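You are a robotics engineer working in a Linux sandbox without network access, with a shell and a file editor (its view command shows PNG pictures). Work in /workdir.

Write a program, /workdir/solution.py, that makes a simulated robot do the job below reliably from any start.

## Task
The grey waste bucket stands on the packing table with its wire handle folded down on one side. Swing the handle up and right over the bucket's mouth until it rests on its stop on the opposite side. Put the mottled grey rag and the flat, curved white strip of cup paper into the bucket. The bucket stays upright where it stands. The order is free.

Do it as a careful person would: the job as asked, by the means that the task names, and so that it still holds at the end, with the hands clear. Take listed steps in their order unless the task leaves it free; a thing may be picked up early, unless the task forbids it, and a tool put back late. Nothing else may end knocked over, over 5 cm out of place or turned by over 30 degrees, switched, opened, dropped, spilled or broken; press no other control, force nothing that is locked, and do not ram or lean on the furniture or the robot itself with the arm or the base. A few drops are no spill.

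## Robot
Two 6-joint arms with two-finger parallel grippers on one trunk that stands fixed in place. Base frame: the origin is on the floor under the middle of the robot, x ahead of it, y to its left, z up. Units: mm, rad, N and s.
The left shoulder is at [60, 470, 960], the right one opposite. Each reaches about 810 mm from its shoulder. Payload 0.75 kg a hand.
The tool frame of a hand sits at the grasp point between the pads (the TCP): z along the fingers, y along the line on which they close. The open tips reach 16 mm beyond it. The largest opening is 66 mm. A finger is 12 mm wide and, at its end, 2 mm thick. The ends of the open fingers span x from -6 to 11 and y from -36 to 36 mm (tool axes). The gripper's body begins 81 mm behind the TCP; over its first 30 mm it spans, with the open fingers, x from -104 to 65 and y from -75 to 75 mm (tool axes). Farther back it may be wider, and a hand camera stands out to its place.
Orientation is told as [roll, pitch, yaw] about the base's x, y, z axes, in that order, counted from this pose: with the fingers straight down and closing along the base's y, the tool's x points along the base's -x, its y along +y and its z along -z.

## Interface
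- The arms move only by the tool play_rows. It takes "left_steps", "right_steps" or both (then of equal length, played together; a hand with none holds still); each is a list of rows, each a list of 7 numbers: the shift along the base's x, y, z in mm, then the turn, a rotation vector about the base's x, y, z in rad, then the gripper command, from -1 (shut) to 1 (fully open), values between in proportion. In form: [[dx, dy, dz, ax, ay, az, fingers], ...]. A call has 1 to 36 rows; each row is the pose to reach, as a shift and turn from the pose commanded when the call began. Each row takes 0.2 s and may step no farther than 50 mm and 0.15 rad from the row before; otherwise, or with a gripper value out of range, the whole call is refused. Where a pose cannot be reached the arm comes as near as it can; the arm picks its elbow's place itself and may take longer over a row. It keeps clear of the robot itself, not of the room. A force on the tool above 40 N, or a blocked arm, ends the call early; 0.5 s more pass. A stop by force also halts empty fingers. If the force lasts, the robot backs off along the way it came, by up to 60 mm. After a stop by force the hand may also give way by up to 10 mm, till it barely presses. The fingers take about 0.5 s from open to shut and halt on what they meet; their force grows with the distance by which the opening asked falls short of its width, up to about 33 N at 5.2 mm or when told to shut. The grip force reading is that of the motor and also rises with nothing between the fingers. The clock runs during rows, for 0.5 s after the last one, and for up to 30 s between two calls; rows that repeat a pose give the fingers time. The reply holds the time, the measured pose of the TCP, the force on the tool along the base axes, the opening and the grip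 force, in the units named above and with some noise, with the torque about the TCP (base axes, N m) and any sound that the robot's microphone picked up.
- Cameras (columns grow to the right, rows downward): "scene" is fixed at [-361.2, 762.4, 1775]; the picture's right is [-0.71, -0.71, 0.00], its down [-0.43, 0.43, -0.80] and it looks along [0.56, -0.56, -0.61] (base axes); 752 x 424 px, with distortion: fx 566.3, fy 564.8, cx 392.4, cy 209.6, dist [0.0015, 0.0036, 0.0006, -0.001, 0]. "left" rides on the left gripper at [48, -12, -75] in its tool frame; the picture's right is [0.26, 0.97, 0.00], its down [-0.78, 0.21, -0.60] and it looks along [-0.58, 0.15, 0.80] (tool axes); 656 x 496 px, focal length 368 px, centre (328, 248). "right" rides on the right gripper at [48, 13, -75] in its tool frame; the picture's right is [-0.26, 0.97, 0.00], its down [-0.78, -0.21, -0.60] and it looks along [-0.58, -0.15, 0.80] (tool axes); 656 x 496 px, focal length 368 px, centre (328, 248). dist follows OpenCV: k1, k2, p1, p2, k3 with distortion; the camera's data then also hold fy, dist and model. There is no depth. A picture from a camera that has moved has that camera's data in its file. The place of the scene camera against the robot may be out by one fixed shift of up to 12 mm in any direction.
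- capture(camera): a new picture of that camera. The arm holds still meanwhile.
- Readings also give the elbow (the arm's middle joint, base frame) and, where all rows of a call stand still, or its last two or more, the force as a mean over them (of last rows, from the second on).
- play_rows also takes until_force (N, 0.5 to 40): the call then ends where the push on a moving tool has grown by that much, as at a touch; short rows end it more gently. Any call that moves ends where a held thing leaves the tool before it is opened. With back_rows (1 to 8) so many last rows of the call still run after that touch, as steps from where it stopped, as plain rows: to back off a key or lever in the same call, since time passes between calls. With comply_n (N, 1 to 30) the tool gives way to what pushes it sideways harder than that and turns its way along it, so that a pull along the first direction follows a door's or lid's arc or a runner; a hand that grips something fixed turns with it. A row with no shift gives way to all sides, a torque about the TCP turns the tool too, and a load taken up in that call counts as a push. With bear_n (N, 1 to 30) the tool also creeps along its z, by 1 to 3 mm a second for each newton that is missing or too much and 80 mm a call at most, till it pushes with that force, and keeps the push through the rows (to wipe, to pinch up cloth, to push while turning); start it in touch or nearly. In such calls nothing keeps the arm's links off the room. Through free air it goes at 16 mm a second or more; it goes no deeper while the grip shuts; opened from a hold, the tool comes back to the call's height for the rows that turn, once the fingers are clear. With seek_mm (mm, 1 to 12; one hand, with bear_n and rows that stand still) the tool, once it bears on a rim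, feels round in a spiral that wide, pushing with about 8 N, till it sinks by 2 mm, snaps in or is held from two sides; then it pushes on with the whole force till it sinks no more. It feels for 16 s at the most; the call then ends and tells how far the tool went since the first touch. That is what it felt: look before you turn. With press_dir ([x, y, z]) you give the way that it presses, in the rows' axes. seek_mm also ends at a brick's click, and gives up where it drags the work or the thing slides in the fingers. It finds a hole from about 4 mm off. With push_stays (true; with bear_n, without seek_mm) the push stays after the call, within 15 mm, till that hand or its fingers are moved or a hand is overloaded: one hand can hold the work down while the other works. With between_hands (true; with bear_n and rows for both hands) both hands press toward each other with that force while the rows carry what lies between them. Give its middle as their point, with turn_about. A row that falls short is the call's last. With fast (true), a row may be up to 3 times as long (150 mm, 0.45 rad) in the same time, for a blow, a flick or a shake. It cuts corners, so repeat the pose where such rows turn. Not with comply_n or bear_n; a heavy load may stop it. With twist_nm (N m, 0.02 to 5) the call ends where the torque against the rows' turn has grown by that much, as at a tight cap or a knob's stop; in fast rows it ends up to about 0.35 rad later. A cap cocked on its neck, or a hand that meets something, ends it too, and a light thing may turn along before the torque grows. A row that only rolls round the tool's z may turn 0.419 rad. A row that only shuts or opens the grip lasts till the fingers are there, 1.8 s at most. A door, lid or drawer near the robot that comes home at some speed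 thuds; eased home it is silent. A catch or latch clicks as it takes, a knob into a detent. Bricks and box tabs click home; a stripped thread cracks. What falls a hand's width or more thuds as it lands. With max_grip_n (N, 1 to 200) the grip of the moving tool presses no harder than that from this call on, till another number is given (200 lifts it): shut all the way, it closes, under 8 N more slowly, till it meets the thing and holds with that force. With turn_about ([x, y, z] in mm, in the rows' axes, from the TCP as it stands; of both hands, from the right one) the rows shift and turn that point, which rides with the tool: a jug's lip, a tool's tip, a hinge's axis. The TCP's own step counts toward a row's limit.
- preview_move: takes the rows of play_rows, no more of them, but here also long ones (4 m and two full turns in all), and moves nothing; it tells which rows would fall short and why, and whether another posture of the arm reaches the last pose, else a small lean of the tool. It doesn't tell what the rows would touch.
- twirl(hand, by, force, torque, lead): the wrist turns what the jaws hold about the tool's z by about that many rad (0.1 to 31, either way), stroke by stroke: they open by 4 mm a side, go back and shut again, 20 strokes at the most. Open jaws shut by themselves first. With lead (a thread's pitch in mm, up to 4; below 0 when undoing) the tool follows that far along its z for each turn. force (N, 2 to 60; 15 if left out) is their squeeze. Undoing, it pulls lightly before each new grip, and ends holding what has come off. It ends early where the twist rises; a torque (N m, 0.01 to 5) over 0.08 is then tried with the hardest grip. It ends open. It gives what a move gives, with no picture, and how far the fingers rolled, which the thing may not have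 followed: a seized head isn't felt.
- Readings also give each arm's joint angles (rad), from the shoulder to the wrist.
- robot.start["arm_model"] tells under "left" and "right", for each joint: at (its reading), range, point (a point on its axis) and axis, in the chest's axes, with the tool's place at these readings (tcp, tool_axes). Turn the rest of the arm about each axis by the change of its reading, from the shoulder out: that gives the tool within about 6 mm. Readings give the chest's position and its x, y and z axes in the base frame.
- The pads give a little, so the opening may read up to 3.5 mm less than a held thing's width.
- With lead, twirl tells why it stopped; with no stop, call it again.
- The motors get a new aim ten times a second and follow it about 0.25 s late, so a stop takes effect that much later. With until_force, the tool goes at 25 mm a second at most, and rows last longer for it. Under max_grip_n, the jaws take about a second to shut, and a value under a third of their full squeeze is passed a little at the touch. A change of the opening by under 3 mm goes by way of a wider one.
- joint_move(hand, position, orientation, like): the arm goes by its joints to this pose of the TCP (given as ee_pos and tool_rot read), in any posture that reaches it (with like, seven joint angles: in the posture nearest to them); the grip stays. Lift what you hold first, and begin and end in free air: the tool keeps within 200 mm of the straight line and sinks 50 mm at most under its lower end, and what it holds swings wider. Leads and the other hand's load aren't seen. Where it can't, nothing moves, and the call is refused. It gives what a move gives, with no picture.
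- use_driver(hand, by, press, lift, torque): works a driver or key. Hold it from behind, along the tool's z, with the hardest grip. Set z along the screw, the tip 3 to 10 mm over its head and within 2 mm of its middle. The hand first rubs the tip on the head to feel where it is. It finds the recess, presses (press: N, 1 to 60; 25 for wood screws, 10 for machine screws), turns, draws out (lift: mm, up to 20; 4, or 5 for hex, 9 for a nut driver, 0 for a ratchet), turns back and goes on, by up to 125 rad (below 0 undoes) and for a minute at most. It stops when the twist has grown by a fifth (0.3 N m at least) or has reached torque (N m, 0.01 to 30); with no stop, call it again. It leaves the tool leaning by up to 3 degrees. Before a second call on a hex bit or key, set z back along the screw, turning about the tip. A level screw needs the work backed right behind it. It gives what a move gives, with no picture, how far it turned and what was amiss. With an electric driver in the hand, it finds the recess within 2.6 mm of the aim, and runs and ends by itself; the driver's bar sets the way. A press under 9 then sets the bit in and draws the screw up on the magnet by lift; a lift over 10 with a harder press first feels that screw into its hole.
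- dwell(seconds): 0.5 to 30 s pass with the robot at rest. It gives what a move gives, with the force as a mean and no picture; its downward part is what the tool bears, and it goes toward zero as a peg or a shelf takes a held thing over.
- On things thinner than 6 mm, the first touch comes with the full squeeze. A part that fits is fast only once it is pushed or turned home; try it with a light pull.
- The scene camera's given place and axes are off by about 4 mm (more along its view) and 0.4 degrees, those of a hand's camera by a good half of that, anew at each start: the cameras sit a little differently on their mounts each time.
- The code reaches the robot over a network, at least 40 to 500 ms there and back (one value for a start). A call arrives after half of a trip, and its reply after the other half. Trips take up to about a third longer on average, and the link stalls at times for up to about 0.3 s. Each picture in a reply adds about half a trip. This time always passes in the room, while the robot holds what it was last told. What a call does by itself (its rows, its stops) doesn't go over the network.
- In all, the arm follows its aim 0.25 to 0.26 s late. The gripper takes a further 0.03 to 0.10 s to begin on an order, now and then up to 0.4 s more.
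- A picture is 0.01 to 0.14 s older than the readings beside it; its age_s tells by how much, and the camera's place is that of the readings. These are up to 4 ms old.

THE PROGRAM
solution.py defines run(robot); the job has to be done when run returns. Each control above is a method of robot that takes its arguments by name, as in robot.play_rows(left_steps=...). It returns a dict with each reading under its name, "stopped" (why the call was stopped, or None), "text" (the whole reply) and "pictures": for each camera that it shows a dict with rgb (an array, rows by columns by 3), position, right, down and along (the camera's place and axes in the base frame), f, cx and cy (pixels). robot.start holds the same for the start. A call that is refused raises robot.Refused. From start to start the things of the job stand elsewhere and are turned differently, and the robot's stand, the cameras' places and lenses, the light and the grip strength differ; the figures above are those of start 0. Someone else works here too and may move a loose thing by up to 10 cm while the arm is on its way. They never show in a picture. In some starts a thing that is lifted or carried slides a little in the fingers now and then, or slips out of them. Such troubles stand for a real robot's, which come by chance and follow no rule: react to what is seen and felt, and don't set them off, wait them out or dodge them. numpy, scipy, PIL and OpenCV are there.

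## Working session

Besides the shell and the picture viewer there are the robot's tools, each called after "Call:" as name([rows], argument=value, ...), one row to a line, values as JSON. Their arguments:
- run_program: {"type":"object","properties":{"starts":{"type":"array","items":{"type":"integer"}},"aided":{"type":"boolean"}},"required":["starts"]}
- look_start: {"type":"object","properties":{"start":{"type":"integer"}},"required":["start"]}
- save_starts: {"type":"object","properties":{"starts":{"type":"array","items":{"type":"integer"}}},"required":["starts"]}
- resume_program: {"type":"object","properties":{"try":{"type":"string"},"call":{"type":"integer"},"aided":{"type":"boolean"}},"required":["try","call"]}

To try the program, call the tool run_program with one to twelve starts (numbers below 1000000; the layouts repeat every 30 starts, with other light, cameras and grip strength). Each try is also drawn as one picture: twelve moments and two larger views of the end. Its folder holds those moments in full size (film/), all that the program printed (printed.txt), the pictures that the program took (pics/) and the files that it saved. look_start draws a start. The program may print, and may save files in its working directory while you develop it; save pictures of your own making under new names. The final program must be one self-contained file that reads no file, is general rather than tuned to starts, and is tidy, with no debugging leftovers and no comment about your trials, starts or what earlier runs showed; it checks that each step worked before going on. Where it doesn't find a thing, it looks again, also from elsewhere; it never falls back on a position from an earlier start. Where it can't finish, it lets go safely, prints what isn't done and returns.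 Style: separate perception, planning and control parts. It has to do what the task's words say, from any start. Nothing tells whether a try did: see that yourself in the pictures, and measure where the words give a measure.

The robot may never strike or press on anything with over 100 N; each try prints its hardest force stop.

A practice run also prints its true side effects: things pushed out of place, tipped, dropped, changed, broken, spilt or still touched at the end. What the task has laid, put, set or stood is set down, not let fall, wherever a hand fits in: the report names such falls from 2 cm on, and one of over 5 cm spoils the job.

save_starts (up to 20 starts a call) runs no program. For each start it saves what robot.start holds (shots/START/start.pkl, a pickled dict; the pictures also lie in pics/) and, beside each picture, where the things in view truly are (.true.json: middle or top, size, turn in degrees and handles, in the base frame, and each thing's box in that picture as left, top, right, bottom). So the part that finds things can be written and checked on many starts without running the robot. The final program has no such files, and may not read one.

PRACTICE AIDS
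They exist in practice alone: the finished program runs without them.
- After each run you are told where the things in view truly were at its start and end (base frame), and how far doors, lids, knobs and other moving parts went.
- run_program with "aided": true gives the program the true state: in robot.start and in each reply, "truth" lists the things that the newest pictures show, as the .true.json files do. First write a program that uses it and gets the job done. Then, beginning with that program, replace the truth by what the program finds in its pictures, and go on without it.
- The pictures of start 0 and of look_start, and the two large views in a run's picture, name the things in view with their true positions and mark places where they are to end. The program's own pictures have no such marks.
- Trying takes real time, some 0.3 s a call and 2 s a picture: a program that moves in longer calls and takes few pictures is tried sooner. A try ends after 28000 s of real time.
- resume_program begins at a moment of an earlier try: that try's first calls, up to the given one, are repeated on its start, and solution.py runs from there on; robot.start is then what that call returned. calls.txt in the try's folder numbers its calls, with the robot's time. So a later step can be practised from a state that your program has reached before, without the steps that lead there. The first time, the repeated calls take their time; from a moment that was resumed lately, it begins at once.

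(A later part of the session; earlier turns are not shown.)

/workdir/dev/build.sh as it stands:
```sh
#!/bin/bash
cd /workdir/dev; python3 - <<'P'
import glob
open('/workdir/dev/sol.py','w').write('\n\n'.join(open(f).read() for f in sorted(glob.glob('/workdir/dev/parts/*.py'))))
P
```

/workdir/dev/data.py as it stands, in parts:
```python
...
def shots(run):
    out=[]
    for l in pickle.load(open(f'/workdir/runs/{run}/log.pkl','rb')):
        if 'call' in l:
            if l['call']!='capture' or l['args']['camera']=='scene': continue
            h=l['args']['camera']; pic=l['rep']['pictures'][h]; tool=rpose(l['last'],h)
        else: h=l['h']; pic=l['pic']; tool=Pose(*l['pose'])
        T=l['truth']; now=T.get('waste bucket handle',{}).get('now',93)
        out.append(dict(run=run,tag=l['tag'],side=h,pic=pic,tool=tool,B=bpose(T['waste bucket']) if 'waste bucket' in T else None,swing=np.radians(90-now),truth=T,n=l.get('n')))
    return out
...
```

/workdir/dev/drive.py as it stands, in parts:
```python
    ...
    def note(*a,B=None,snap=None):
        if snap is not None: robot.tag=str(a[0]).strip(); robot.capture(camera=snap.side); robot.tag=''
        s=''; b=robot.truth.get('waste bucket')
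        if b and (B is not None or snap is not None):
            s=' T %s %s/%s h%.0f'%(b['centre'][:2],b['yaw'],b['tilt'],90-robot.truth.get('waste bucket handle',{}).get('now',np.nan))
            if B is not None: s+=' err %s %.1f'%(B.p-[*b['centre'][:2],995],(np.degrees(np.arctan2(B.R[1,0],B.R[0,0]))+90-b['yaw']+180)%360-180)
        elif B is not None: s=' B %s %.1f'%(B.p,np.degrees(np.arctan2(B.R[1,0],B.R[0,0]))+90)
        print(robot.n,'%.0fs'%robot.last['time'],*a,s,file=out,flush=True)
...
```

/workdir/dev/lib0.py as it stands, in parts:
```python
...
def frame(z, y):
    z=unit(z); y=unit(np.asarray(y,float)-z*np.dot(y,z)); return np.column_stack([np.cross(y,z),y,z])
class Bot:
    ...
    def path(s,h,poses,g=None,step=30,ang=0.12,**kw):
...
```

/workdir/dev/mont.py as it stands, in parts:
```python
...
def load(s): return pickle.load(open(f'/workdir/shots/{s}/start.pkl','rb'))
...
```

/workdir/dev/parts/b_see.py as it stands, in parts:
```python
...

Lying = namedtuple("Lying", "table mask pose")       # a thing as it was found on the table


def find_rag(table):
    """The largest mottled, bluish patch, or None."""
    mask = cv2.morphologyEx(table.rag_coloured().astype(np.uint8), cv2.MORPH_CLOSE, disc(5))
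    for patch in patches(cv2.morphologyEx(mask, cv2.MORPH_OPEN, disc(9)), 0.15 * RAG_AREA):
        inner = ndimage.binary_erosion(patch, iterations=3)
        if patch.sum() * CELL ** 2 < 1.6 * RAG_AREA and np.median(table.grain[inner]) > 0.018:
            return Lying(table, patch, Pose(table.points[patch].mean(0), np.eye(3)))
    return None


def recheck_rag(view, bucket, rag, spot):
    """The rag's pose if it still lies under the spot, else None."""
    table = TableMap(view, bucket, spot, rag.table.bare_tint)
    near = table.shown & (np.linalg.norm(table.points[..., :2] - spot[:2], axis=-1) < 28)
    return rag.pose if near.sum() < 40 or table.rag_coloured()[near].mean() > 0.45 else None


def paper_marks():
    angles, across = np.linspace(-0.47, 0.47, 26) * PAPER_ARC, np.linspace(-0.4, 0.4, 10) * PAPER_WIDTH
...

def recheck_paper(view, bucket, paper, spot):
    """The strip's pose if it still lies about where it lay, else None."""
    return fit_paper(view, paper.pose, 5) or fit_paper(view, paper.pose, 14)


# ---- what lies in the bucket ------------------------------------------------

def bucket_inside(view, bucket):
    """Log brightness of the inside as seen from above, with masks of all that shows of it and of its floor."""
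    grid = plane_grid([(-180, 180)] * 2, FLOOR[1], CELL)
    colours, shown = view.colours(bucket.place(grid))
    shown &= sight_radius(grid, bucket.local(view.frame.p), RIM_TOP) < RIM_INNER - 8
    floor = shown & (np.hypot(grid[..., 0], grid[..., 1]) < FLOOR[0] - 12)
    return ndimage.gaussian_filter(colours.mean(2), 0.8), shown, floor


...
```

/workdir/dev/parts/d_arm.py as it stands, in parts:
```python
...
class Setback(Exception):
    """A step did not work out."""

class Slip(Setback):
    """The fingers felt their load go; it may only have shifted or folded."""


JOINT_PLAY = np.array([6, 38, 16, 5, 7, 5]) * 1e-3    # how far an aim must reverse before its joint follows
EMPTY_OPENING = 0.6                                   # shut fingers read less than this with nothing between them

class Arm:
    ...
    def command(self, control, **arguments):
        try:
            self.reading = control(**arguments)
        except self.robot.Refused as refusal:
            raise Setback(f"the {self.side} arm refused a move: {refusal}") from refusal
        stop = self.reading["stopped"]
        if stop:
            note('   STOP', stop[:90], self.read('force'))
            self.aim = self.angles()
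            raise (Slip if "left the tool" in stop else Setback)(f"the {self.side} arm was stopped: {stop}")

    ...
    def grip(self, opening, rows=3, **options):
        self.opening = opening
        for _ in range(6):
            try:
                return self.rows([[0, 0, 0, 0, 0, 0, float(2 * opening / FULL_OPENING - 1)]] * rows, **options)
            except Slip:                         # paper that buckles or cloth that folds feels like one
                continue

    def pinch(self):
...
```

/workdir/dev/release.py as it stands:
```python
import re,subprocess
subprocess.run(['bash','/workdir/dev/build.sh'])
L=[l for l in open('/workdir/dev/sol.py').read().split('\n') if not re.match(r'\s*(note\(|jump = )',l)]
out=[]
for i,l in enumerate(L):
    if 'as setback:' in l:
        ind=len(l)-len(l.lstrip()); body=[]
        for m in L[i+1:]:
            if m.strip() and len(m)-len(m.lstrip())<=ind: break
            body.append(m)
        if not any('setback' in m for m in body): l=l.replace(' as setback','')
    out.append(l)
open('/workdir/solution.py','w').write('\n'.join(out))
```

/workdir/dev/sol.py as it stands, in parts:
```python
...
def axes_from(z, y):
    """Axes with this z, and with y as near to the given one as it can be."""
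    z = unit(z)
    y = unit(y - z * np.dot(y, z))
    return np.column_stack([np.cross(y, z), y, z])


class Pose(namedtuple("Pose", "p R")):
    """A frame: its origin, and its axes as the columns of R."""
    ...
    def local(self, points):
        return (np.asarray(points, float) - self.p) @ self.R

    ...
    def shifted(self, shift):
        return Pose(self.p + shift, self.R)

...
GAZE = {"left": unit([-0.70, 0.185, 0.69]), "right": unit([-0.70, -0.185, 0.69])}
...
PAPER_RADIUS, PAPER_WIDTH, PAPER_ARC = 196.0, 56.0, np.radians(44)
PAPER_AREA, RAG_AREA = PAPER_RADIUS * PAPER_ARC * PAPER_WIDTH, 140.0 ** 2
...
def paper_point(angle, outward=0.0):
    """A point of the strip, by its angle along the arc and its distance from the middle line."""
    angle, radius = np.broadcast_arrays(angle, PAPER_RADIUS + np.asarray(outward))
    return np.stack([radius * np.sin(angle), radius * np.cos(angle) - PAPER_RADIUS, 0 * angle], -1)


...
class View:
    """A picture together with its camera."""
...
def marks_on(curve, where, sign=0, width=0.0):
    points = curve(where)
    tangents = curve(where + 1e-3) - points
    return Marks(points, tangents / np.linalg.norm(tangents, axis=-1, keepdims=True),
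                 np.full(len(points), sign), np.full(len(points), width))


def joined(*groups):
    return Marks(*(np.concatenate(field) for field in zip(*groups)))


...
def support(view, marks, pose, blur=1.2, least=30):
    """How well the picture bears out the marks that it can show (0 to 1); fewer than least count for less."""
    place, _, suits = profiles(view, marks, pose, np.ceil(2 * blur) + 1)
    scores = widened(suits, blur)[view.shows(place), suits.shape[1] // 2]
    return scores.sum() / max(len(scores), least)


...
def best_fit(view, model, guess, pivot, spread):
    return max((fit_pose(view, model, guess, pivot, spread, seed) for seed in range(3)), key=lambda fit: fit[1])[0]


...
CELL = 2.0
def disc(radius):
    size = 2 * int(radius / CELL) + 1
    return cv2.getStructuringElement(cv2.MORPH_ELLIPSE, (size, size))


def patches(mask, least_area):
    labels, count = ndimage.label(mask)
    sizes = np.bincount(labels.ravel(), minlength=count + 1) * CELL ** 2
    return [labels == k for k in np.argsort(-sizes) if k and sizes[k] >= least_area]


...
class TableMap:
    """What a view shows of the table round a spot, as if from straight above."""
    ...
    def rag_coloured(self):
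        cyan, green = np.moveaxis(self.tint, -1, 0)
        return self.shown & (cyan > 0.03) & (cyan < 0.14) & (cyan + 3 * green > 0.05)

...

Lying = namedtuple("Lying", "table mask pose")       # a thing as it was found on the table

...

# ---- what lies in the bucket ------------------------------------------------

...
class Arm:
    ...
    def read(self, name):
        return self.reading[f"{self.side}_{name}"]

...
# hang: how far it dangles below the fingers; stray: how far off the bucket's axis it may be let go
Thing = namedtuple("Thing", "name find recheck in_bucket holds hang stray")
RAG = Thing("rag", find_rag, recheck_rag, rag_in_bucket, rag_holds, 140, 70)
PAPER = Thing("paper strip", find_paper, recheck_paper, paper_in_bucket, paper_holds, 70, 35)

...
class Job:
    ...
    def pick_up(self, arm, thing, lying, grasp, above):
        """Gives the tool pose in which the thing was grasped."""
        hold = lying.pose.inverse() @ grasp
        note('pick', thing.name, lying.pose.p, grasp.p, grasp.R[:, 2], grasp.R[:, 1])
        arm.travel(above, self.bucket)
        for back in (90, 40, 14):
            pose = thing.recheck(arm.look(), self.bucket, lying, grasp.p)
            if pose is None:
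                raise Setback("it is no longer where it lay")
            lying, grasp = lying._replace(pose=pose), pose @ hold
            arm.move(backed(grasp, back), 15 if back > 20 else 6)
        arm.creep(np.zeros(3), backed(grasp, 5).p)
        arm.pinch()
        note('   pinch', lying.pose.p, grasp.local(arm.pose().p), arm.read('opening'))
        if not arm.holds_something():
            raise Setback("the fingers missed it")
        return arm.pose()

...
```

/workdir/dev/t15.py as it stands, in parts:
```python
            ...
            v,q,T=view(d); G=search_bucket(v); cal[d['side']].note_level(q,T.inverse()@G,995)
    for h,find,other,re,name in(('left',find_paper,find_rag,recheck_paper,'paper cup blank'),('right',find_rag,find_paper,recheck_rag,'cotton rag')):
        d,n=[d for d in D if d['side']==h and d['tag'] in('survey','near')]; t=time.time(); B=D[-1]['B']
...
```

View /workdir/v/a.png

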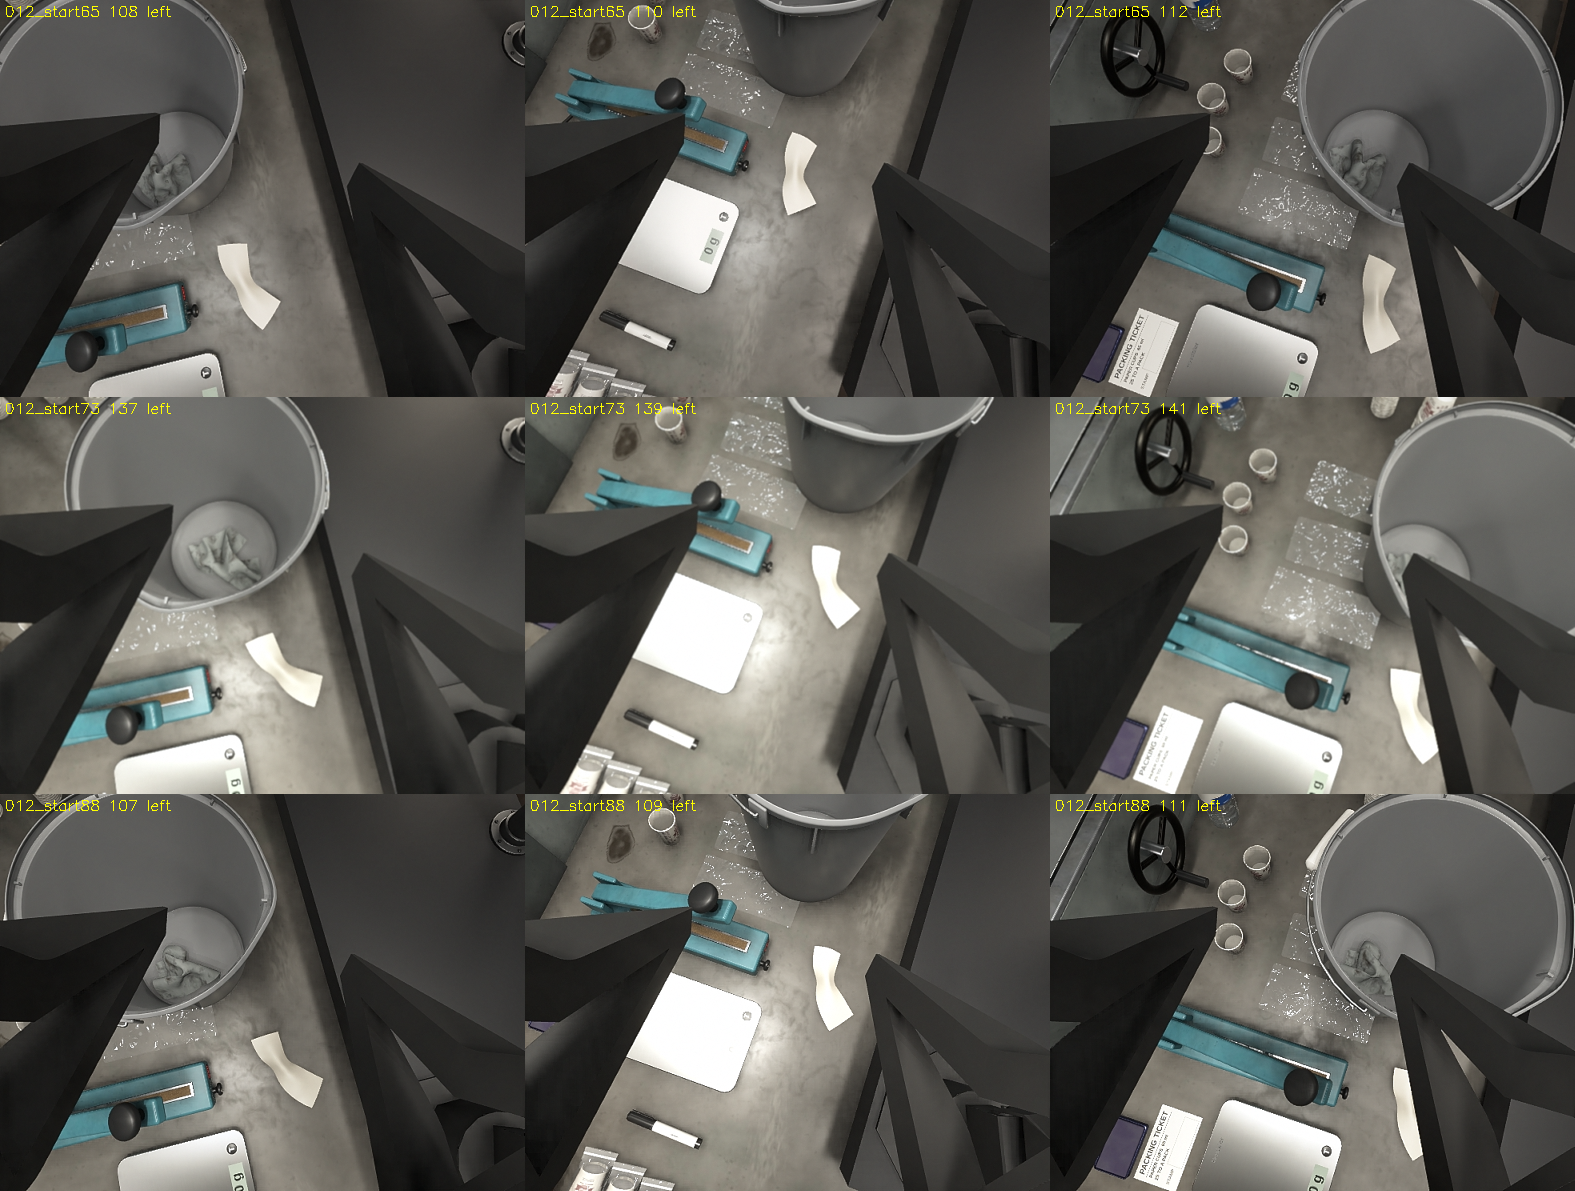

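```bash
cd /workdir/dev; cat > t29.py <<'E'
from data import *
import sol,os
sol.note=lambda *a,**k:None
runs=[r for r in sorted(os.listdir('/workdir/runs')) if r[:3] in('009','010','011','012') and os.path.exists(f'/workdir/runs/{r}/log.pkl')]
for run in runs:
    for s in shots(run):
        v=View(s['pic'],s['side'])
        if s['B'] is None or v.frame.p[2]<1150 or v.frame.R[2,2]>-0.3: continue
        g=v.frame.R@(s['tool'].R.T@v.frame.R).T@GAZE[s['side']]
        spot=v.frame.p+g*(750-v.frame.p[2])/g[2]
        if not(200<spot[0]<560 and abs(spot[1])<470): continue
        t=TableMap(v,s['B'],spot)
        pc=s['truth'].get('paper cup blank',{}).get('centre',[0,0,0])
        for th in (0.5,0.35,0.22):
            mask=cv2.morphologyEx((t.whiteness>th).astype(np.uint8),cv2.MORPH_OPEN,disc(7))
            for patch in patches(mask,0.45*PAPER_AREA):
                if patch.sum()*4>1.5*PAPER_AREA: continue
                P=t.points[patch]; m=P.mean(0); _,sv,V=np.linalg.svd(P-m,full_matrices=False)
                L=np.ptp((P-m)@V[:2].T,axis=0)
                inner=ndimage.binary_erosion(patch,iterations=3)
                ringm=ndimage.binary_dilation(patch,iterations=3)&~patch
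                hid=(~t.shown[ringm]).mean()
                out=ndimage.binary_dilation(patch,iterations=4)&~ndimage.binary_dilation(patch,iterations=2)&t.shown
                step=np.median(t.light[inner])-np.percentile(t.light[out],80)
                ok=np.linalg.norm(m[:2]-pc[:2])<45
                if 110<L[0]<210 and 30<L[1]<95:
                    print(run[2:],s['n'],th,'PAPER' if ok else '-----',m[:2],'L',L,'A%.2f hid%.2f fine%.3f step%.2f'%(patch.sum()*4/PAPER_AREA,hid,np.std((t.light-ndimage.gaussian_filter(t.light,1.5))[inner]),step))
E
python3 t29.py > t29.txt; grep -c PAPER t29.txt; grep -- ----- t29.txt | head -50; grep PAPER t29.txt | grep "^2_" | grep " 0.35 " | head -40
```

```text
104
9_start1 2 0.5 ----- [ 427.  -255.6] L [113.8  78.9] A0.74 hid0.00 fine0.080 step1.00
9_start1 2 0.35 ----- [ 427.1 -255.7] L [115.9  82.2] A0.78 hid0.00 fine0.088 step0.98
9_start1 2 0.22 ----- [ 427.  -255.6] L [116.   82.5] A0.80 hid0.00 fine0.090 step0.97
9_start1 18 0.5 ----- [478.  312.5] L [115.4  58.1] A0.48 hid0.53 fine0.118 step0.56
9_start1 18 0.35 ----- [478.7 312.6] L [118.6  58.2] A0.49 hid0.54 fine0.121 step0.52
9_start1 18 0.22 ----- [478.5 312.2] L [132.1  57.4] A0.53 hid0.53 fine0.146 step0.40
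9_start1 42 0.5 ----- [ 363.1 -296.1] L [148.5  47.3] A0.69 hid0.20 fine0.010 step0.20
9_start1 42 0.35 ----- [ 362.5 -302.8] L [154.3  60.5] A0.91 hid0.23 fine0.011 step0.34
9_start1 42 0.22 ----- [ 363.5 -307. ] L [158.8  73.5] A1.08 hid0.28 fine0.014 step0.48
9_start1 42 0.22 ----- [ 302.3 -192.6] L [135.9  89.8] A0.85 hid0.33 fine0.028 step0.45
9_start1 54 0.35 ----- [431.5 393.7] L [131.3  70.1] A0.48 hid0.04 fine0.058 step0.13
9_start1 57 0.5 ----- [ 543.1 -387.2] L [135.2  61.1] A0.79 hid0.15 fine0.051 step0.92
9_start1 57 0.5 ----- [ 429.2 -398.6] L [114.   62.5] A0.68 hid0.00 fine0.054 step0.91
9_start1 57 0.5 ----- [ 540.8 -274.6] L [120.   52.8] A0.56 hid0.00 fine0.033 step0.54
9_start1 57 0.35 ----- [ 543.  -386.9] L [137.9  62.8] A0.82 hid0.16 fine0.053 step0.91
9_start1 57 0.35 ----- [ 429.2 -398.4] L [115.3  64.3] A0.71 hid0.00 fine0.058 step0.90
9_start1 57 0.35 ----- [ 538.3 -276.5] L [123.6  57.9] A0.68 hid0.00 fine0.037 step0.74
9_start1 57 0.35 ----- [ 202.4 -232.5] L [142.2  57.9] A0.65 hid0.00 fine0.021 step0.13
9_start1 57 0.22 ----- [ 543.6 -386.9] L [143.1  66.2] A0.85 hid0.17 fine0.058 step0.91
9_start1 57 0.22 ----- [ 429.6 -399.8] L [117.9  66. ] A0.75 hid0.06 fine0.076 step0.89
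9_start1 57 0.22 ----- [ 537.8 -277.1] L [124.2  61.4] A0.74 hid0.00 fine0.048 step0.71
9_start1 85 0.35 ----- [435.  392.2] L [129.3  78.8] A0.51 hid0.00 fine0.047 step0.12
9_start1 102 0.35 ----- [426.6 405.8] L [147.8  92.6] A0.57 hid0.03 fine0.058 step0.13
9_start1 102 0.35 ----- [459.7 290.7] L [110.1  68.1] A0.48 hid0.04 fine0.054 step0.24
9_start2 2 0.22 ----- [627.3 239.2] L [136.2  53.1] A0.56 hid0.00 fine0.042 step0.21
9_start2 4 0.35 ----- [ 270.7 -247.9] L [136.   68.1] A0.72 hid0.20 fine0.014 step0.16
9_start2 46 0.22 ----- [538.2 250.5] L [164.2  82.1] A0.59 hid0.00 fine0.040 step0.24
9_start2 49 0.5 ----- [ 498.8 -324.4] L [117.7  61.7] A0.71 hid0.00 fine0.083 step1.00
9_start2 49 0.5 ----- [ 511.7 -216.3] L [114.1  62.3] A0.69 hid0.00 fine0.093 step1.06
9_start2 49 0.35 ----- [ 498.9 -324.4] L [119.   63.5] A0.73 hid0.00 fine0.101 step0.99
9_start2 49 0.35 ----- [ 511.6 -216.2] L [114.3  62.4] A0.70 hid0.00 fine0.095 step1.05
9_start2 49 0.35 ----- [ 261.5 -261.5] L [131.1  72.7] A0.57 hid0.00 fine0.021 step0.10
9_start2 49 0.22 ----- [ 499.7 -323.6] L [119.6  73.2] A0.77 hid0.00 fine0.107 step1.01
9_start2 49 0.22 ----- [ 512.  -216.3] L [116.3  62.5] A0.71 hid0.00 fine0.095 step1.04
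9_start2 77 0.22 ----- [486.1 378.8] L [138.6  86.8] A0.72 hid0.00 fine0.023 step0.05
9_start2 94 0.22 ----- [476.3 382.5] L [126.2  67.3] A0.59 hid0.00 fine0.025 step0.04
9_start2 128 0.5 ----- [480.8 383.5] L [131.4  70.4] A0.62 hid0.26 fine0.006 step0.57
9_start2 128 0.35 ----- [480.6 383.3] L [137.1  72.2] A0.66 hid0.30 fine0.014 step0.51
9_start2 128 0.22 ----- [480.1 384. ] L [140.1  72.1] A0.70 hid0.33 fine0.039 step0.51
9_start2 128 0.22 ----- [521.7 271.6] L [129.2  78.3] A0.52 hid0.00 fine0.034 step0.21
9_start2 145 0.5 ----- [481.  380.2] L [135.4  74.6] A0.50 hid0.11 fine0.010 step0.09
9_start2 145 0.35 ----- [482.2 383.9] L [139.9  74.6] A0.68 hid0.27 fine0.015 step0.61
9_start2 145 0.22 ----- [481.3 383.8] L [140.   74.3] A0.71 hid0.29 fine0.024 step0.57
9_start2 145 0.22 ----- [523.6 271.4] L [132.5  80. ] A0.53 hid0.00 fine0.035 step0.19
1_start62 2 0.35 ----- [622.2 240.3] L [133.7  52.9] A0.49 hid0.00 fine0.065 step0.17
1_start62 4 0.35 ----- [ 270.7 -245.2] L [134.1  68.2] A0.67 hid0.20 fine0.015 step0.16
1_start62 7 0.22 ----- [282.1 -98.7] L [139.6  44.4] A0.55 hid0.50 fine0.023 step0.19
1_start62 7 0.22 ----- [474.4 309.1] L [148.2  55.1] A0.49 hid0.29 fine0.082 step0.05
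1_start62 7 0.22 ----- [632.1 331.9] L [153.1  38.4] A0.47 hid0.00 fine0.024 step0.18
1_start62 9 0.5 ----- [624.5 312. ] L [160.  46.] A0.57 hid0.27 fine0.034 step0.67
2_start65 16 0.35 PAPER [352.8 286.2] L [163.9  66.7] A1.01 hid0.00 fine0.004 step0.46
2_start65 78 0.35 PAPER [351. 294.] L [163.2  65.3] A1.01 hid0.00 fine0.004 step0.46
2_start65 108 0.35 PAPER [390.5 276.5] L [167.6  62. ] A0.87 hid0.00 fine0.009 step0.46
2_start65 110 0.35 PAPER [395.6 289.2] L [163.8  62.5] A0.86 hid0.00 fine0.009 step0.61
2_start65 112 0.35 PAPER [387.4 286.2] L [164.4  60.9] A0.84 hid0.00 fine0.013 step0.50
2_start73 16 0.35 PAPER [260.7 313.9] L [161.4  64.6] A0.93 hid0.00 fine0.004 step0.36
2_start73 79 0.35 PAPER [267.1 302. ] L [159.7  63.2] A0.81 hid0.00 fine0.003 step0.20
2_start73 107 0.35 PAPER [261.9 317. ] L [162.7  65.9] A0.87 hid0.00 fine0.005 step0.28
2_start73 139 0.35 PAPER [271.  292.9] L [161.9  63.2] A0.85 hid0.00 fine0.004 step0.49
2_start73 141 0.35 PAPER [273.7 296.5] L [168.1  50.1] A0.73 hid0.28 fine0.006 step0.52
2_start73 159 0.35 PAPER [271.  293.4] L [163.1  61.9] A0.85 hid0.00 fine0.004 step0.51
2_start73 161 0.35 PAPER [273.  296.9] L [167.   50.8] A0.74 hid0.25 fine0.004 step0.48
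2_start73 179 0.35 PAPER [271.2 293.3] L [161.9  62. ] A0.85 hid0.00 fine0.005 step0.52
2_start73 181 0.35 PAPER [273.2 296.7] L [167.   51.2] A0.74 hid0.25 fine0.005 step0.51
2_start88 16 0.35 PAPER [287.7 319.1] L [159.2  63.7] A0.96 hid0.00 fine0.005 step0.46
2_start88 78 0.35 PAPER [296.2 316.7] L [159.8  64.1] A0.96 hid0.00 fine0.004 step0.44
2_start88 107 0.35 PAPER [295.6 328.3] L [157.5  61.1] A0.75 hid0.00 fine0.010 step0.46
2_start88 109 0.35 PAPER [286.1 337.4] L [158.5  58.9] A0.79 hid0.00 fine0.007 step0.55
2_start88 111 0.35 PAPER [305.5 321.4] L [156.8  32.5] A0.52 hid0.00 fine0.010 step0.60
2_start88 127 0.35 PAPER [295.3 331.3] L [156.8  61.9] A0.77 hid0.00 fine0.011 step0.47
2_start88 129 0.35 PAPER [285.6 336.9] L [157.5  58.5] A0.79 hid0.00 fine0.008 step0.56
2_start88 131 0.35 PAPER [306.5 321.4] L [155.8  34.1] A0.54 hid0.00 fine0.011 step0.60
2_start88 147 0.35 PAPER [294.9 331.6] L [158.5  61.5] A0.76 hid0.00 fine0.010 step0.47
2_start88 149 0.35 PAPER [285.6 336.9] L [158.5  59.8] A0.79 hid0.00 fine0.009 step0.58
2_start88 151 0.35 PAPER [305.5 321.6] L [157.5  33.2] A0.53 hid0.00 fine0.011 step0.59
2_start88 167 0.35 PAPER [295.  331.4] L [156.8  61.8] A0.75 hid0.00 fine0.011 step0.45
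2_start88 169 0.35 PAPER [285.7 336.8] L [158.5  59.8] A0.79 hid0.00 fine0.009 step0.58
2_start88 171 0.35 PAPER [305.6 321.3] L [155.8  30.2] A0.49 hid0.00 fine0.010 step0.60
```

```bash
cd /workdir/dev; python3 - <<'E'
p='parts/b_see.py'; s=open(p).read()
a=s.index('Lying = namedtuple'); b=s.index('# ---- what lies in the bucket')
s=s[:a]+'''# A thing as it was found on the table. recheck(view, bucket, lying, spot) gives its pose
# from a view close over a spot of it, or None if it is no longer there.
Lying = namedtuple("Lying", "table mask pose recheck")


def recheck_rag(view, bucket, rag, spot):
    table = TableMap(view, bucket, spot, rag.table.bare_tint)
    near = table.shown & (np.linalg.norm(table.points[..., :2] - spot[:2], axis=-1) < 28)
    return rag.pose if near.sum() < 40 or table.rag_coloured()[near].mean() > 0.45 else None


def find_rag(table):
    """The largest mottled, bluish patch, or None."""
    mask = cv2.morphologyEx(table.rag_coloured().astype(np.uint8), cv2.MORPH_CLOSE, disc(5))
    for patch in patches(cv2.morphologyEx(mask, cv2.MORPH_OPEN, disc(9)), 0.15 * RAG_AREA):
        inner = ndimage.binary_erosion(patch, iterations=3)
        if patch.sum() * CELL ** 2 < 1.6 * RAG_AREA and np.median(table.grain[inner]) > 0.018:
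            return Lying(table, patch, Pose(table.points[patch].mean(0), np.eye(3)), recheck_rag)
    return None


def paper_marks():
    angles, across = np.linspace(-0.47, 0.47, 26) * PAPER_ARC, np.linspace(-0.4, 0.4, 10) * PAPER_WIDTH
    return joined(*(marks for sign in (-1, 1) for marks in (
        marks_on(lambda a: paper_point(a, sign * PAPER_WIDTH / 2), angles, sign),
        marks_on(lambda t: paper_point(sign * PAPER_ARC / 2, t), across, -sign))))


def fit_flat_paper(view, guess, shift):
    """The pose of the flat strip near the guess, or None."""
    marks = paper_marks()
    pose = best_fit(view, lambda _: marks, guess, guess.p, np.array([0.012, 0.012, 0.05, shift, shift, 4]))
    return Pose(pose.p, axes_from(Z, pose.R[:, 1])) if support(view, marks, pose) > 0.6 else None


def recheck_flat_paper(view, bucket, paper, spot):
    return fit_flat_paper(view, paper.pose, 5) or fit_flat_paper(view, paper.pose, 14)


def recheck_creased_paper(view, bucket, paper, spot):
    table = TableMap(view, bucket, spot)
    along, across, _ = np.moveaxis((table.points - spot) @ paper.pose.R, -1, 0)
    white = (table.whiteness > 0.3) & (np.abs(along) < 20) & (np.abs(across) < 42)
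    if white.sum() * CELL ** 2 < 12 * PAPER_WIDTH:
        return None
    return paper.pose.shifted(across[white].mean() * paper.pose.R[:, 1])


def strip_frame(points):
    """The paper's frame for a bowed band of points."""
    middle = points.mean(0)
    along, across, _ = np.linalg.svd(points - middle, full_matrices=False)[2]
    bow = np.polyfit((points - middle) @ along, (points - middle) @ across, 2)[0]
    axes = axes_from(Z, -np.sign(bow) * across)
    return Pose(middle + 3.5 * axes[:, 1], axes)


def is_creased_paper(table, patch, pose):
    """Whether a white patch is wholly in view, of the strip's size, plain and sharply bounded."""
    length, width, _ = np.ptp(pose.local(table.points[patch]), axis=0)
    inside = ndimage.binary_erosion(patch, iterations=3)
    around = ndimage.binary_dilation(patch, iterations=4) & ~ndimage.binary_dilation(patch, iterations=2)
    return (145 < length < 185 and 35 < width < 80 and table.shown[around].mean() > 0.9
            and np.std((table.light - ndimage.gaussian_filter(table.light, 1.5))[inside]) < 0.02
            and np.median(table.light[inside]) > np.percentile(table.light[around], 80) + 0.25)


def find_paper(table):
    """The white strip, flat or creased by an earlier grasp; or None."""
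    masks = (cv2.morphologyEx((table.whiteness > least).astype(np.uint8), cv2.MORPH_OPEN, disc(7))
             for least in (0.5, 0.35, 0.22))
    found = [(patch, strip_frame(table.points[patch])) for mask in masks
             for patch in patches(mask, 0.5 * PAPER_AREA) if patch.sum() * CELL ** 2 < 1.5 * PAPER_AREA]
    for patch, guess in found:
        pose = fit_flat_paper(table.view, guess, 6)
        if pose is not None:
            return Lying(table, patch, pose, recheck_flat_paper)
    for patch, pose in found:
        if is_creased_paper(table, patch, pose):
            return Lying(table, patch, pose, recheck_creased_paper)
    return None


'''+s[b:]
open(p,'w').write(s)
p='parts/e_job.py'; s=open(p).read()
s=s.replace('"name find recheck in_bucket','"name find in_bucket').replace('find_rag, recheck_rag, ','find_rag, ').replace('find_paper, recheck_paper, ','find_paper, ').replace('thing.recheck(','lying.recheck(')
open(p,'w').write(s)
E
./build.sh; cat > t30.py <<'E'
from data import *
import sol,os
sol.note=lambda *a,**k:None
runs=[r for r in sorted(os.listdir('/workdir/runs')) if r[:3] in('009','010','011','012') and os.path.exists(f'/workdir/runs/{r}/log.pkl')]
for run in runs:
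    for s in shots(run):
        v=View(s['pic'],s['side'])
        if s['B'] is None or v.frame.p[2]<1150 or v.frame.R[2,2]>-0.3: continue
        g=s['tool'].R@GAZE[s['side']]
        spot=v.frame.p+g*(750-v.frame.p[2])/g[2]
        if not(200<spot[0]<560 and abs(spot[1])<470): continue
        t=TableMap(v,s['B'],spot)
        pc=s['truth'].get('paper cup blank',{}).get('centre',[0,0,0])
        f=find_paper(t)
        if f: print(run[2:],s['n'],f.recheck.__name__[8:],f.pose.p[:2]-pc[:2],pc[2],'%.0f'%np.degrees(np.arctan2(f.pose.R[1,1],f.pose.R[0,1])))
E
python3 t30.py; sed -n '/^8[0-9] /,/^11[0-9] /p' ../runs/012_start73/o.txt | cut -c1-220 | head -30; grep -n "STOP" ../runs/0{09,10,11,12}*/o.txt | cut -c1-200
```

```text
9_start1 54 flat_paper [ -1.6 -14.2] 750.0 30
9_start1 85 flat_paper [  5.6 -21.9] 750.0 30
9_start1 102 flat_paper [ -2.1 -13.9] 750.0 29
9_start2 46 flat_paper [ 6.7 -4.1] 750.0 30
9_start2 77 flat_paper [6.5 4.1] 750.0 31
9_start2 94 flat_paper [6.7 3.4] 750.0 29
9_start2 111 flat_paper [7.  2.8] 750.0 26
9_start2 128 flat_paper [ 1.2 14.5] 750.0 25
9_start2 145 flat_paper [ 1.7 14.4] 750.0 25
1_start62 84 flat_paper [ 8.  -0.8] 750.0 30
1_start63 42 flat_paper [-21.2 -32.2] 750.0 34
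1_start63 76 flat_paper [-20.9 -32. ] 750.0 34
1_start77 4 flat_paper [-16.9 -14.2] 750.0 32
1_start77 42 flat_paper [-18.9 -13.6] 750.0 33
1_start77 74 flat_paper [-10.4 -26.6] 750.0 25
1_start77 76 flat_paper [ -0.  -27.9] 750.0 32
1_start84 42 flat_paper [-8.  14.3] 750.0 32
1_start84 76 flat_paper [-8.1 12.6] 750.0 32
2_start65 16 flat_paper [ 25.5 -12.5] 750.0 32
2_start65 78 flat_paper [23.4 -4.3] 750.0 32
2_start65 108 creased_paper [ 26.9 -11.4] 761.0 17
2_start65 110 flat_paper [31.5  0.1] 761.0 18
2_start65 112 creased_paper [23.7 -1.7] 761.0 18
2_start73 16 flat_paper [-15.7  13.1] 750.0 33
2_start73 79 flat_paper [-10.    0.7] 750.0 33
2_start73 107 flat_paper [-15.8  13.1] 750.0 31
2_start73 137 creased_paper [-18.3  16.1] 761.0 37
2_start73 139 creased_paper [-17.3  -4. ] 761.0 38
2_start73 141 flat_paper [-20.8  -0.4] 761.0 37
2_start73 157 creased_paper [-18.3  16.1] 761.0 37
2_start73 159 creased_paper [-17.2  -3.5] 761.0 38
2_start73 161 flat_paper [-21.   -0.3] 761.0 37
2_start73 177 creased_paper [-18.1  16.1] 761.0 37
2_start73 179 creased_paper [-17.   -3.6] 761.0 38
2_start73 181 flat_paper [-20.7  -0.8] 761.0 37
2_start88 16 flat_paper [10.7 21.1] 750.0 34
2_start88 78 flat_paper [18.9 18.7] 750.0 34
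2_start88 107 creased_paper [11.6 20.2] 760.0 31
2_start88 109 creased_paper [ 1.8 29.6] 760.0 31
2_start88 127 creased_paper [11.3 23.1] 760.0 31
2_start88 129 creased_paper [ 1.2 29.2] 760.0 31
2_start88 131 flat_paper [11.2 10.9] 760.0 31
2_start88 147 creased_paper [10.9 23.4] 760.0 31
2_start88 149 creased_paper [ 1.6 28.4] 760.0 30
2_start88 167 creased_paper [11.  23.1] 760.0 31
2_start88 169 creased_paper [ 1.6 28.8] 760.0 31
2_start88 171 flat_paper [9.4 9.1] 760.0 30
80 164s pick paper strip [278.  299.2 754. ] [276.7 301.3 770. ] [ 0.  0. -1.] [-0.9 -0.5  0. ] 
91 179s    STOP stopped in row 1 (left hand): the force on the tool passed its limit at 40 N (the readings [-2.8, 3.0, -0.7] 
91 179s PRINT Paper strip: the left arm was stopped: stopped in row 1 (left hand): the force on the tool passed its limit at 40 N (the readings are from after the stop); the commanded pose is now the measured one. 
92 179s    at [288.  301.3 768.5]  T [355.0, 57.0] -24.0/0 h-3
101 195s    search 0.77 
101 195s    inner 115/135 0.3 
101 195s    cal True [ -5  -4  -8 -11  -2  32] [-5 -1  0 20 26 20] 
101 195s over left [349.   56.3 994.3]  T [355.0, 57.0] -24.0/0 h-3 err [-6.  -0.7  0. ] 5.0
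101 195s    white 0.0 
104 202s    search 0.65 
104 202s    inner 98/131 1.3 
104 202s    cal True [ -6  -3 -10 -11  -2  32] [ 1  0 -1  0 26 41] 
104 202s over right [346.9  57.1 993.8]  T [355.0, 57.0] -24.0/0 h-3 err [-8.1  0.1  0. ] 5.0
104 202s    white 280.0 
108 212s pick paper strip [280.9 302.5 756. ] [279.7 304.6 772. ] [ 0.  0. -1.] [-0.9 -0.5  0. ] 
118 226s    STOP stopped in row 2 (left hand): the held thing left the tool; the commanded pose is now the  [3.5, 0.9, -0.1] 
../runs/011_start62/o.txt:50:95 160s    STOP stopped in row 2 (left hand): the held thing left the tool; the commanded pose is now the  [-3.9, 3.3, 0.1] 
../runs/011_start63/o.txt:39:87 148s    STOP stopped in row 2 (left hand): the held thing left the tool; the commanded pose is now the  [-1.4, 0.0, -0.6] 
../runs/012_start65/o.txt:50:89 183s    STOP stopped in row 2 (left hand): the held thing left the tool; the commanded pose is now the  [-0.8, 0.0, 3.9] 
../runs/012_start73/o.txt:50:91 179s    STOP stopped in row 1 (left hand): the force on the tool passed its limit at 40 N (the readings [-2.8, 3.0, -0.7] 
../runs/012_start73/o.txt:64:118 226s    STOP stopped in row 2 (left hand): the held thing left the tool; the commanded pose is now the  [3.5, 0.9, -0.1] grep: ../runs/010*/o.txt: No such file or directory
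```

```bash
cd /workdir/dev; python3 - <<'E'
p='parts/b_see.py'; s=open(p).read()
a=s.index('# A thing as it was found on the table. recheck'); b=s.index('def paper_marks')
s=s[:a]+'''Lying = namedtuple("Lying", "table mask pose")       # a thing as it was found on the table


def find_rag(table):
    """The largest mottled, bluish patch, or None."""
    mask = cv2.morphologyEx(table.rag_coloured().astype(np.uint8), cv2.MORPH_CLOSE, disc(5))
    for patch in patches(cv2.morphologyEx(mask, cv2.MORPH_OPEN, disc(9)), 0.15 * RAG_AREA):
        inner = ndimage.binary_erosion(patch, iterations=3)
        if patch.sum() * CELL ** 2 < 1.6 * RAG_AREA and np.median(table.grain[inner]) > 0.018:
            return Lying(table, patch, Pose(table.points[patch].mean(0), np.eye(3)))
    return None


def recheck_rag(view, bucket, rag, spot):
    """The rag's pose if it still lies under the spot, else None."""
    table = TableMap(view, bucket, spot, rag.table.bare_tint)
    near = table.shown & (np.linalg.norm(table.points[..., :2] - spot[:2], axis=-1) < 28)
    return rag.pose if near.sum() < 40 or table.rag_coloured()[near].mean() > 0.45 else None


'''+s[b:]
a=s.index('def recheck_flat_paper'); b=s.index('def strip_frame')
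s=s[:a]+s[b:]
s=s.replace(', recheck_flat_paper)',')').replace(', recheck_creased_paper)',')')
s=s.replace('''# ---- what lies in the bucket''','''def recheck_paper(view, bucket, paper, spot):
    """The strip's pose if it still lies about where it lay, else None."""
    pose = fit_flat_paper(view, paper.pose, 5) or fit_flat_paper(view, paper.pose, 14)
    if pose is not None:
        return pose
    table = TableMap(view, bucket, spot)
    along, across, _ = np.moveaxis((table.points - spot) @ paper.pose.R, -1, 0)
    band = across[(table.whiteness > 0.3) & (np.abs(along) < 15) & (np.abs(across) < 45)]
    note('   band', len(band) * CELL ** 2, np.std(band) if len(band) else 0)
    if len(band) * CELL ** 2 < 10 * PAPER_WIDTH or np.std(band) > 0.33 * PAPER_WIDTH:
        return None
    return paper.pose.shifted(band.mean() * paper.pose.R[:, 1])


# ---- what lies in the bucket''')
open(p,'w').write(s)
p='parts/e_job.py'; s=open(p).read()
s=s.replace('"name find in_bucket','"name find recheck in_bucket').replace('find_rag, ','find_rag, recheck_rag, ').replace('find_paper, ','find_paper, recheck_paper, ').replace('lying.recheck(','thing.recheck(')
open(p,'w').write(s)
E
./build.sh; cat > t31.py <<'E'
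import pickle,glob,numpy as np,os
for f in sorted(glob.glob('/workdir/runs/0*/log.pkl')):
    if f.split('/')[-2][:3] not in ('009','010','011','012'): continue
    L=pickle.load(open(f,'rb'))
    for i,l in enumerate(L):
        if l.get('call')=='play_rows' and 'bear_n' in l['args']:
            h='left' if 'left_steps' in l['args'] else 'right'
            if h=='right': continue
            print(f.split('/')[-2],l['n'])
            for m in L[i-1:i+4]:
                r=m['rep']
                if h+'_force' in r: print('    ',m['call'],'%.1f'%r['time'],r[h+'_ee_pos'],r[h+'_force'],r[h+'_opening'],r[h+'_grasp_force'],(r['stopped'] or '')[:70])
E
python3 t31.py | head -90
```

```text
009_start1 94
     play_rows 155.1 [283.4, 306.6, 773.2] [1.3, -1.3, 6.9] 66.2 0.1 
     play_rows 156.9 [283.8, 306.8, 767.8] [0.9, -1.8, 17.6] 66.2 0.0 
     play_rows 158.6 [282.7, 306.1, 767.6] [3.1, -1.4, 11.6] 46.1 0.4 stopped in row 2 (left hand): the held thing left the tool; the comman
     play_rows 160.1 [282.8, 306.3, 767.6] [-2.6, 1.2, 0.3] 65.8 0.0 
     play_rows 161.5 [286.1, 301.8, 821.8] [-2.4, 1.2, -11.0] 65.8 0.0 
009_start1 95
     play_rows 156.9 [283.8, 306.8, 767.8] [0.9, -1.8, 17.6] 66.2 0.0 
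     play_rows 158.6 [282.7, 306.1, 767.6] [3.1, -1.4, 11.6] 46.1 0.4 stopped in row 2 (left hand): the held thing left the tool; the comman
     play_rows 160.1 [282.8, 306.3, 767.6] [-2.6, 1.2, 0.3] 65.8 0.0 
     play_rows 161.5 [286.1, 301.8, 821.8] [-2.4, 1.2, -11.0] 65.8 0.0 
     play_rows 163.2 [284.6, 300.1, 869.7] [-1.0, 0.7, -10.9] 65.8 0.1 
009_start1 111
     play_rows 177.3 [285.8, 306.4, 773.3] [-6.9, 6.2, 5.9] 65.8 0.0 
     play_rows 179.2 [286.6, 305.6, 767.7] [-6.5, 7.7, 17.0] 65.8 0.1 
     play_rows 180.4 [282.7, 302.6, 767.7] [-10.4, 1.3, 4.3] 43.3 3.8 
     play_rows 183.9 [286.3, 305.6, 767.6] [-4.6, 2.5, 5.8] 1.5 27.8 
009_start1 112
     play_rows 179.2 [286.6, 305.6, 767.7] [-6.5, 7.7, 17.0] 65.8 0.1 
     play_rows 180.4 [282.7, 302.6, 767.7] [-10.4, 1.3, 4.3] 43.3 3.8 
     play_rows 183.9 [286.3, 305.6, 767.6] [-4.6, 2.5, 5.8] 1.5 27.8 
     play_rows 186.9 [278.4, 301.7, 954.6] [-0.8, 1.1, -10.0] 1.5 27.1 
009_start1 113
     play_rows 180.4 [282.7, 302.6, 767.7] [-10.4, 1.3, 4.3] 43.3 3.8 
     play_rows 183.9 [286.3, 305.6, 767.6] [-4.6, 2.5, 5.8] 1.5 27.8 
     play_rows 186.9 [278.4, 301.7, 954.6] [-0.8, 1.1, -10.0] 1.5 27.1 
009_start2 86
     play_rows 127.2 [327.4, 264.7, 771.2] [-10.4, 7.3, 5.1] 65.8 0.0 
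     play_rows 129.0 [328.0, 264.1, 766.3] [-8.3, 5.1, 14.8] 65.8 0.0 
     play_rows 130.3 [327.7, 263.6, 766.4] [3.5, -0.9, 0.8] 45.6 0.0 stopped in row 2 (left hand): the held thing left the tool; the comman
     play_rows 131.7 [327.8, 263.7, 766.4] [1.4, -0.9, 1.4] 65.5 0.1 
     play_rows 133.0 [326.1, 264.2, 817.4] [-2.6, 2.4, -10.1] 65.5 0.0 
009_start2 87
     play_rows 129.0 [328.0, 264.1, 766.3] [-8.3, 5.1, 14.8] 65.8 0.0 
     play_rows 130.3 [327.7, 263.6, 766.4] [3.5, -0.9, 0.8] 45.6 0.0 stopped in row 2 (left hand): the held thing left the tool; the comman
     play_rows 131.7 [327.8, 263.7, 766.4] [1.4, -0.9, 1.4] 65.5 0.1 
     play_rows 133.0 [326.1, 264.2, 817.4] [-2.6, 2.4, -10.1] 65.5 0.0 
     play_rows 134.4 [326.8, 263.8, 864.9] [-2.3, 0.9, -9.6] 65.5 0.0 
009_start2 103
     play_rows 149.1 [325.6, 263.6, 772.0] [3.3, -3.7, 5.7] 65.5 0.0 
     play_rows 150.9 [325.8, 264.1, 766.2] [0.0, 0.1, 17.7] 65.5 0.0 
     play_rows 152.3 [323.7, 263.4, 766.2] [3.0, -1.1, 0.4] 45.9 0.4 stopped in row 2 (left hand): the held thing left the tool; the comman
     play_rows 153.5 [323.7, 263.5, 766.2] [1.2, -1.4, 0.2] 66.3 0.1 
     play_rows 154.8 [325.9, 259.9, 821.4] [-2.7, 2.3, -9.5] 66.3 0.0 
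009_start2 104
     play_rows 150.9 [325.8, 264.1, 766.2] [0.0, 0.1, 17.7] 65.5 0.0 
     play_rows 152.3 [323.7, 263.4, 766.2] [3.0, -1.1, 0.4] 45.9 0.4 stopped in row 2 (left hand): the held thing left the tool; the comman
     play_rows 153.5 [323.7, 263.5, 766.2] [1.2, -1.4, 0.2] 66.3 0.1 
     play_rows 154.8 [325.9, 259.9, 821.4] [-2.7, 2.3, -9.5] 66.3 0.0 
     play_rows 156.2 [326.5, 259.0, 868.5] [-1.9, 2.0, -9.1] 66.3 0.1 
009_start2 120
     play_rows 170.8 [325.4, 262.0, 771.7] [-10.1, 7.0, 4.8] 66.3 0.1 
     play_rows 172.6 [326.2, 261.3, 766.4] [-8.3, 6.2, 14.6] 66.3 0.0 
     play_rows 173.4 [326.8, 261.1, 766.2] [1.3, 0.2, -0.2] 48.9 0.0 stopped in row 1 (left hand): the force on the tool passed its limit a
     play_rows 174.6 [326.5, 260.8, 766.2] [2.3, -1.2, 0.5] 66.3 0.1 
     play_rows 175.9 [325.2, 262.1, 817.8] [-2.5, 2.5, -9.7] 66.3 0.1 
009_start2 121
     play_rows 172.6 [326.2, 261.3, 766.4] [-8.3, 6.2, 14.6] 66.3 0.0 
     play_rows 173.4 [326.8, 261.1, 766.2] [1.3, 0.2, -0.2] 48.9 0.0 stopped in row 1 (left hand): the force on the tool passed its limit a
     play_rows 174.6 [326.5, 260.8, 766.2] [2.3, -1.2, 0.5] 66.3 0.1 
     play_rows 175.9 [325.2, 262.1, 817.8] [-2.5, 2.5, -9.7] 66.3 0.1 
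     play_rows 177.3 [324.6, 260.7, 866.1] [-1.1, 1.6, -9.3] 66.3 0.0 
009_start2 137
     play_rows 191.7 [323.5, 265.3, 770.8] [0.2, 0.1, 6.2] 66.3 0.0 
     play_rows 193.5 [323.1, 265.4, 766.3] [0.5, 2.2, 13.3] 66.2 0.0 
     play_rows 194.9 [321.0, 264.1, 766.3] [3.7, -1.3, 4.2] 44.1 0.8 stopped in row 2 (left hand): the held thing left the tool; the comman
     play_rows 196.2 [320.9, 264.0, 766.4] [1.6, -1.2, 1.0] 65.5 0.1 
     play_rows 197.7 [325.2, 260.8, 821.4] [-2.6, 1.9, -8.5] 65.7 0.1 
009_start2 138
     play_rows 193.5 [323.1, 265.4, 766.3] [0.5, 2.2, 13.3] 66.2 0.0 
     play_rows 194.9 [321.0, 264.1, 766.3] [3.7, -1.3, 4.2] 44.1 0.8 stopped in row 2 (left hand): the held thing left the tool; the comman
     play_rows 196.2 [320.9, 264.0, 766.4] [1.6, -1.2, 1.0] 65.5 0.1 
     play_rows 197.7 [325.2, 260.8, 821.4] [-2.6, 1.9, -8.5] 65.7 0.1 
     play_rows 199.0 [325.7, 260.6, 869.5] [-1.8, 1.7, -9.2] 65.7 0.1 
009_start2 154
     play_rows 213.4 [321.8, 262.9, 771.6] [2.3, -1.8, 6.3] 65.7 0.1 
     play_rows 215.2 [322.0, 263.6, 766.2] [0.6, 0.0, 18.3] 65.7 0.3 
     play_rows 216.6 [318.1, 261.7, 766.1] [0.1, -0.6, 2.5] 43.3 0.0 stopped in row 2 (left hand): the held thing left the tool; the comman
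     play_rows 218.0 [317.5, 261.0, 766.3] [-1.2, 0.2, 0.2] 66.1 0.1 
     play_rows 219.3 [322.6, 256.3, 821.1] [-1.7, 2.4, -9.8] 66.1 0.0 
009_start2 155
     play_rows 215.2 [322.0, 263.6, 766.2] [0.6, 0.0, 18.3] 65.7 0.3 
     play_rows 216.6 [318.1, 261.7, 766.1] [0.1, -0.6, 2.5] 43.3 0.0 stopped in row 2 (left hand): the held thing left the tool; the comman
     play_rows 218.0 [317.5, 261.0, 766.3] [-1.2, 0.2, 0.2] 66.1 0.1 
     play_rows 219.3 [322.6, 256.3, 821.1] [-1.7, 2.4, -9.8] 66.1 0.0 
     play_rows 220.7 [322.4, 256.3, 867.9] [-1.4, 1.5, -10.1] 66.1 0.0 
011_start62 94
     play_rows 157.0 [327.7, 262.2, 770.9] [4.7, -2.7, 6.0] 66.0 0.0 
     play_rows 158.8 [327.8, 262.3, 766.2] [2.8, -0.1, 14.7] 65.7 0.1 
     play_rows 160.2 [323.8, 259.5, 766.1] [-3.9, 3.3, 0.1] 45.9 0.1 stopped in row 2 (left hand): the held thing left the tool; the commanException ignored on flushing sys.stdout:
BrokenPipeError: [Errno 32] Broken pipe
```

```bash
cd /workdir/dev; python3 - <<'E'
p='parts/d_arm.py'; s=open(p).read()
s=s.replace('''class Slip(Setback):
    """The fingers felt their load go; it may only have shifted or folded."""
''','''class Stop(Setback):
    """The robot ended a move early."""


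class Slip(Stop):
    """The fingers felt their load go; it may only have shifted or folded."""
''')
s=s.replace('(Slip if "left the tool" in stop else Setback)','(Slip if "left the tool" in stop else Stop)')
s=s.replace('''            except Slip:                         # paper that buckles or cloth that folds feels like one
                continue
''','''            except Stop:                         # paper that buckles or cloth that folds can set one off
                continue
        raise Setback(f"the {self.side} hand's fingers are blocked")
''')
s=s.replace('EMPTY_OPENING = 0.6 ','EMPTY_OPENING = 0.5 ')
open(p,'w').write(s)
E
python3 release.py; cd ..; python3 -c "import solution"
```

```text
(no output)
```

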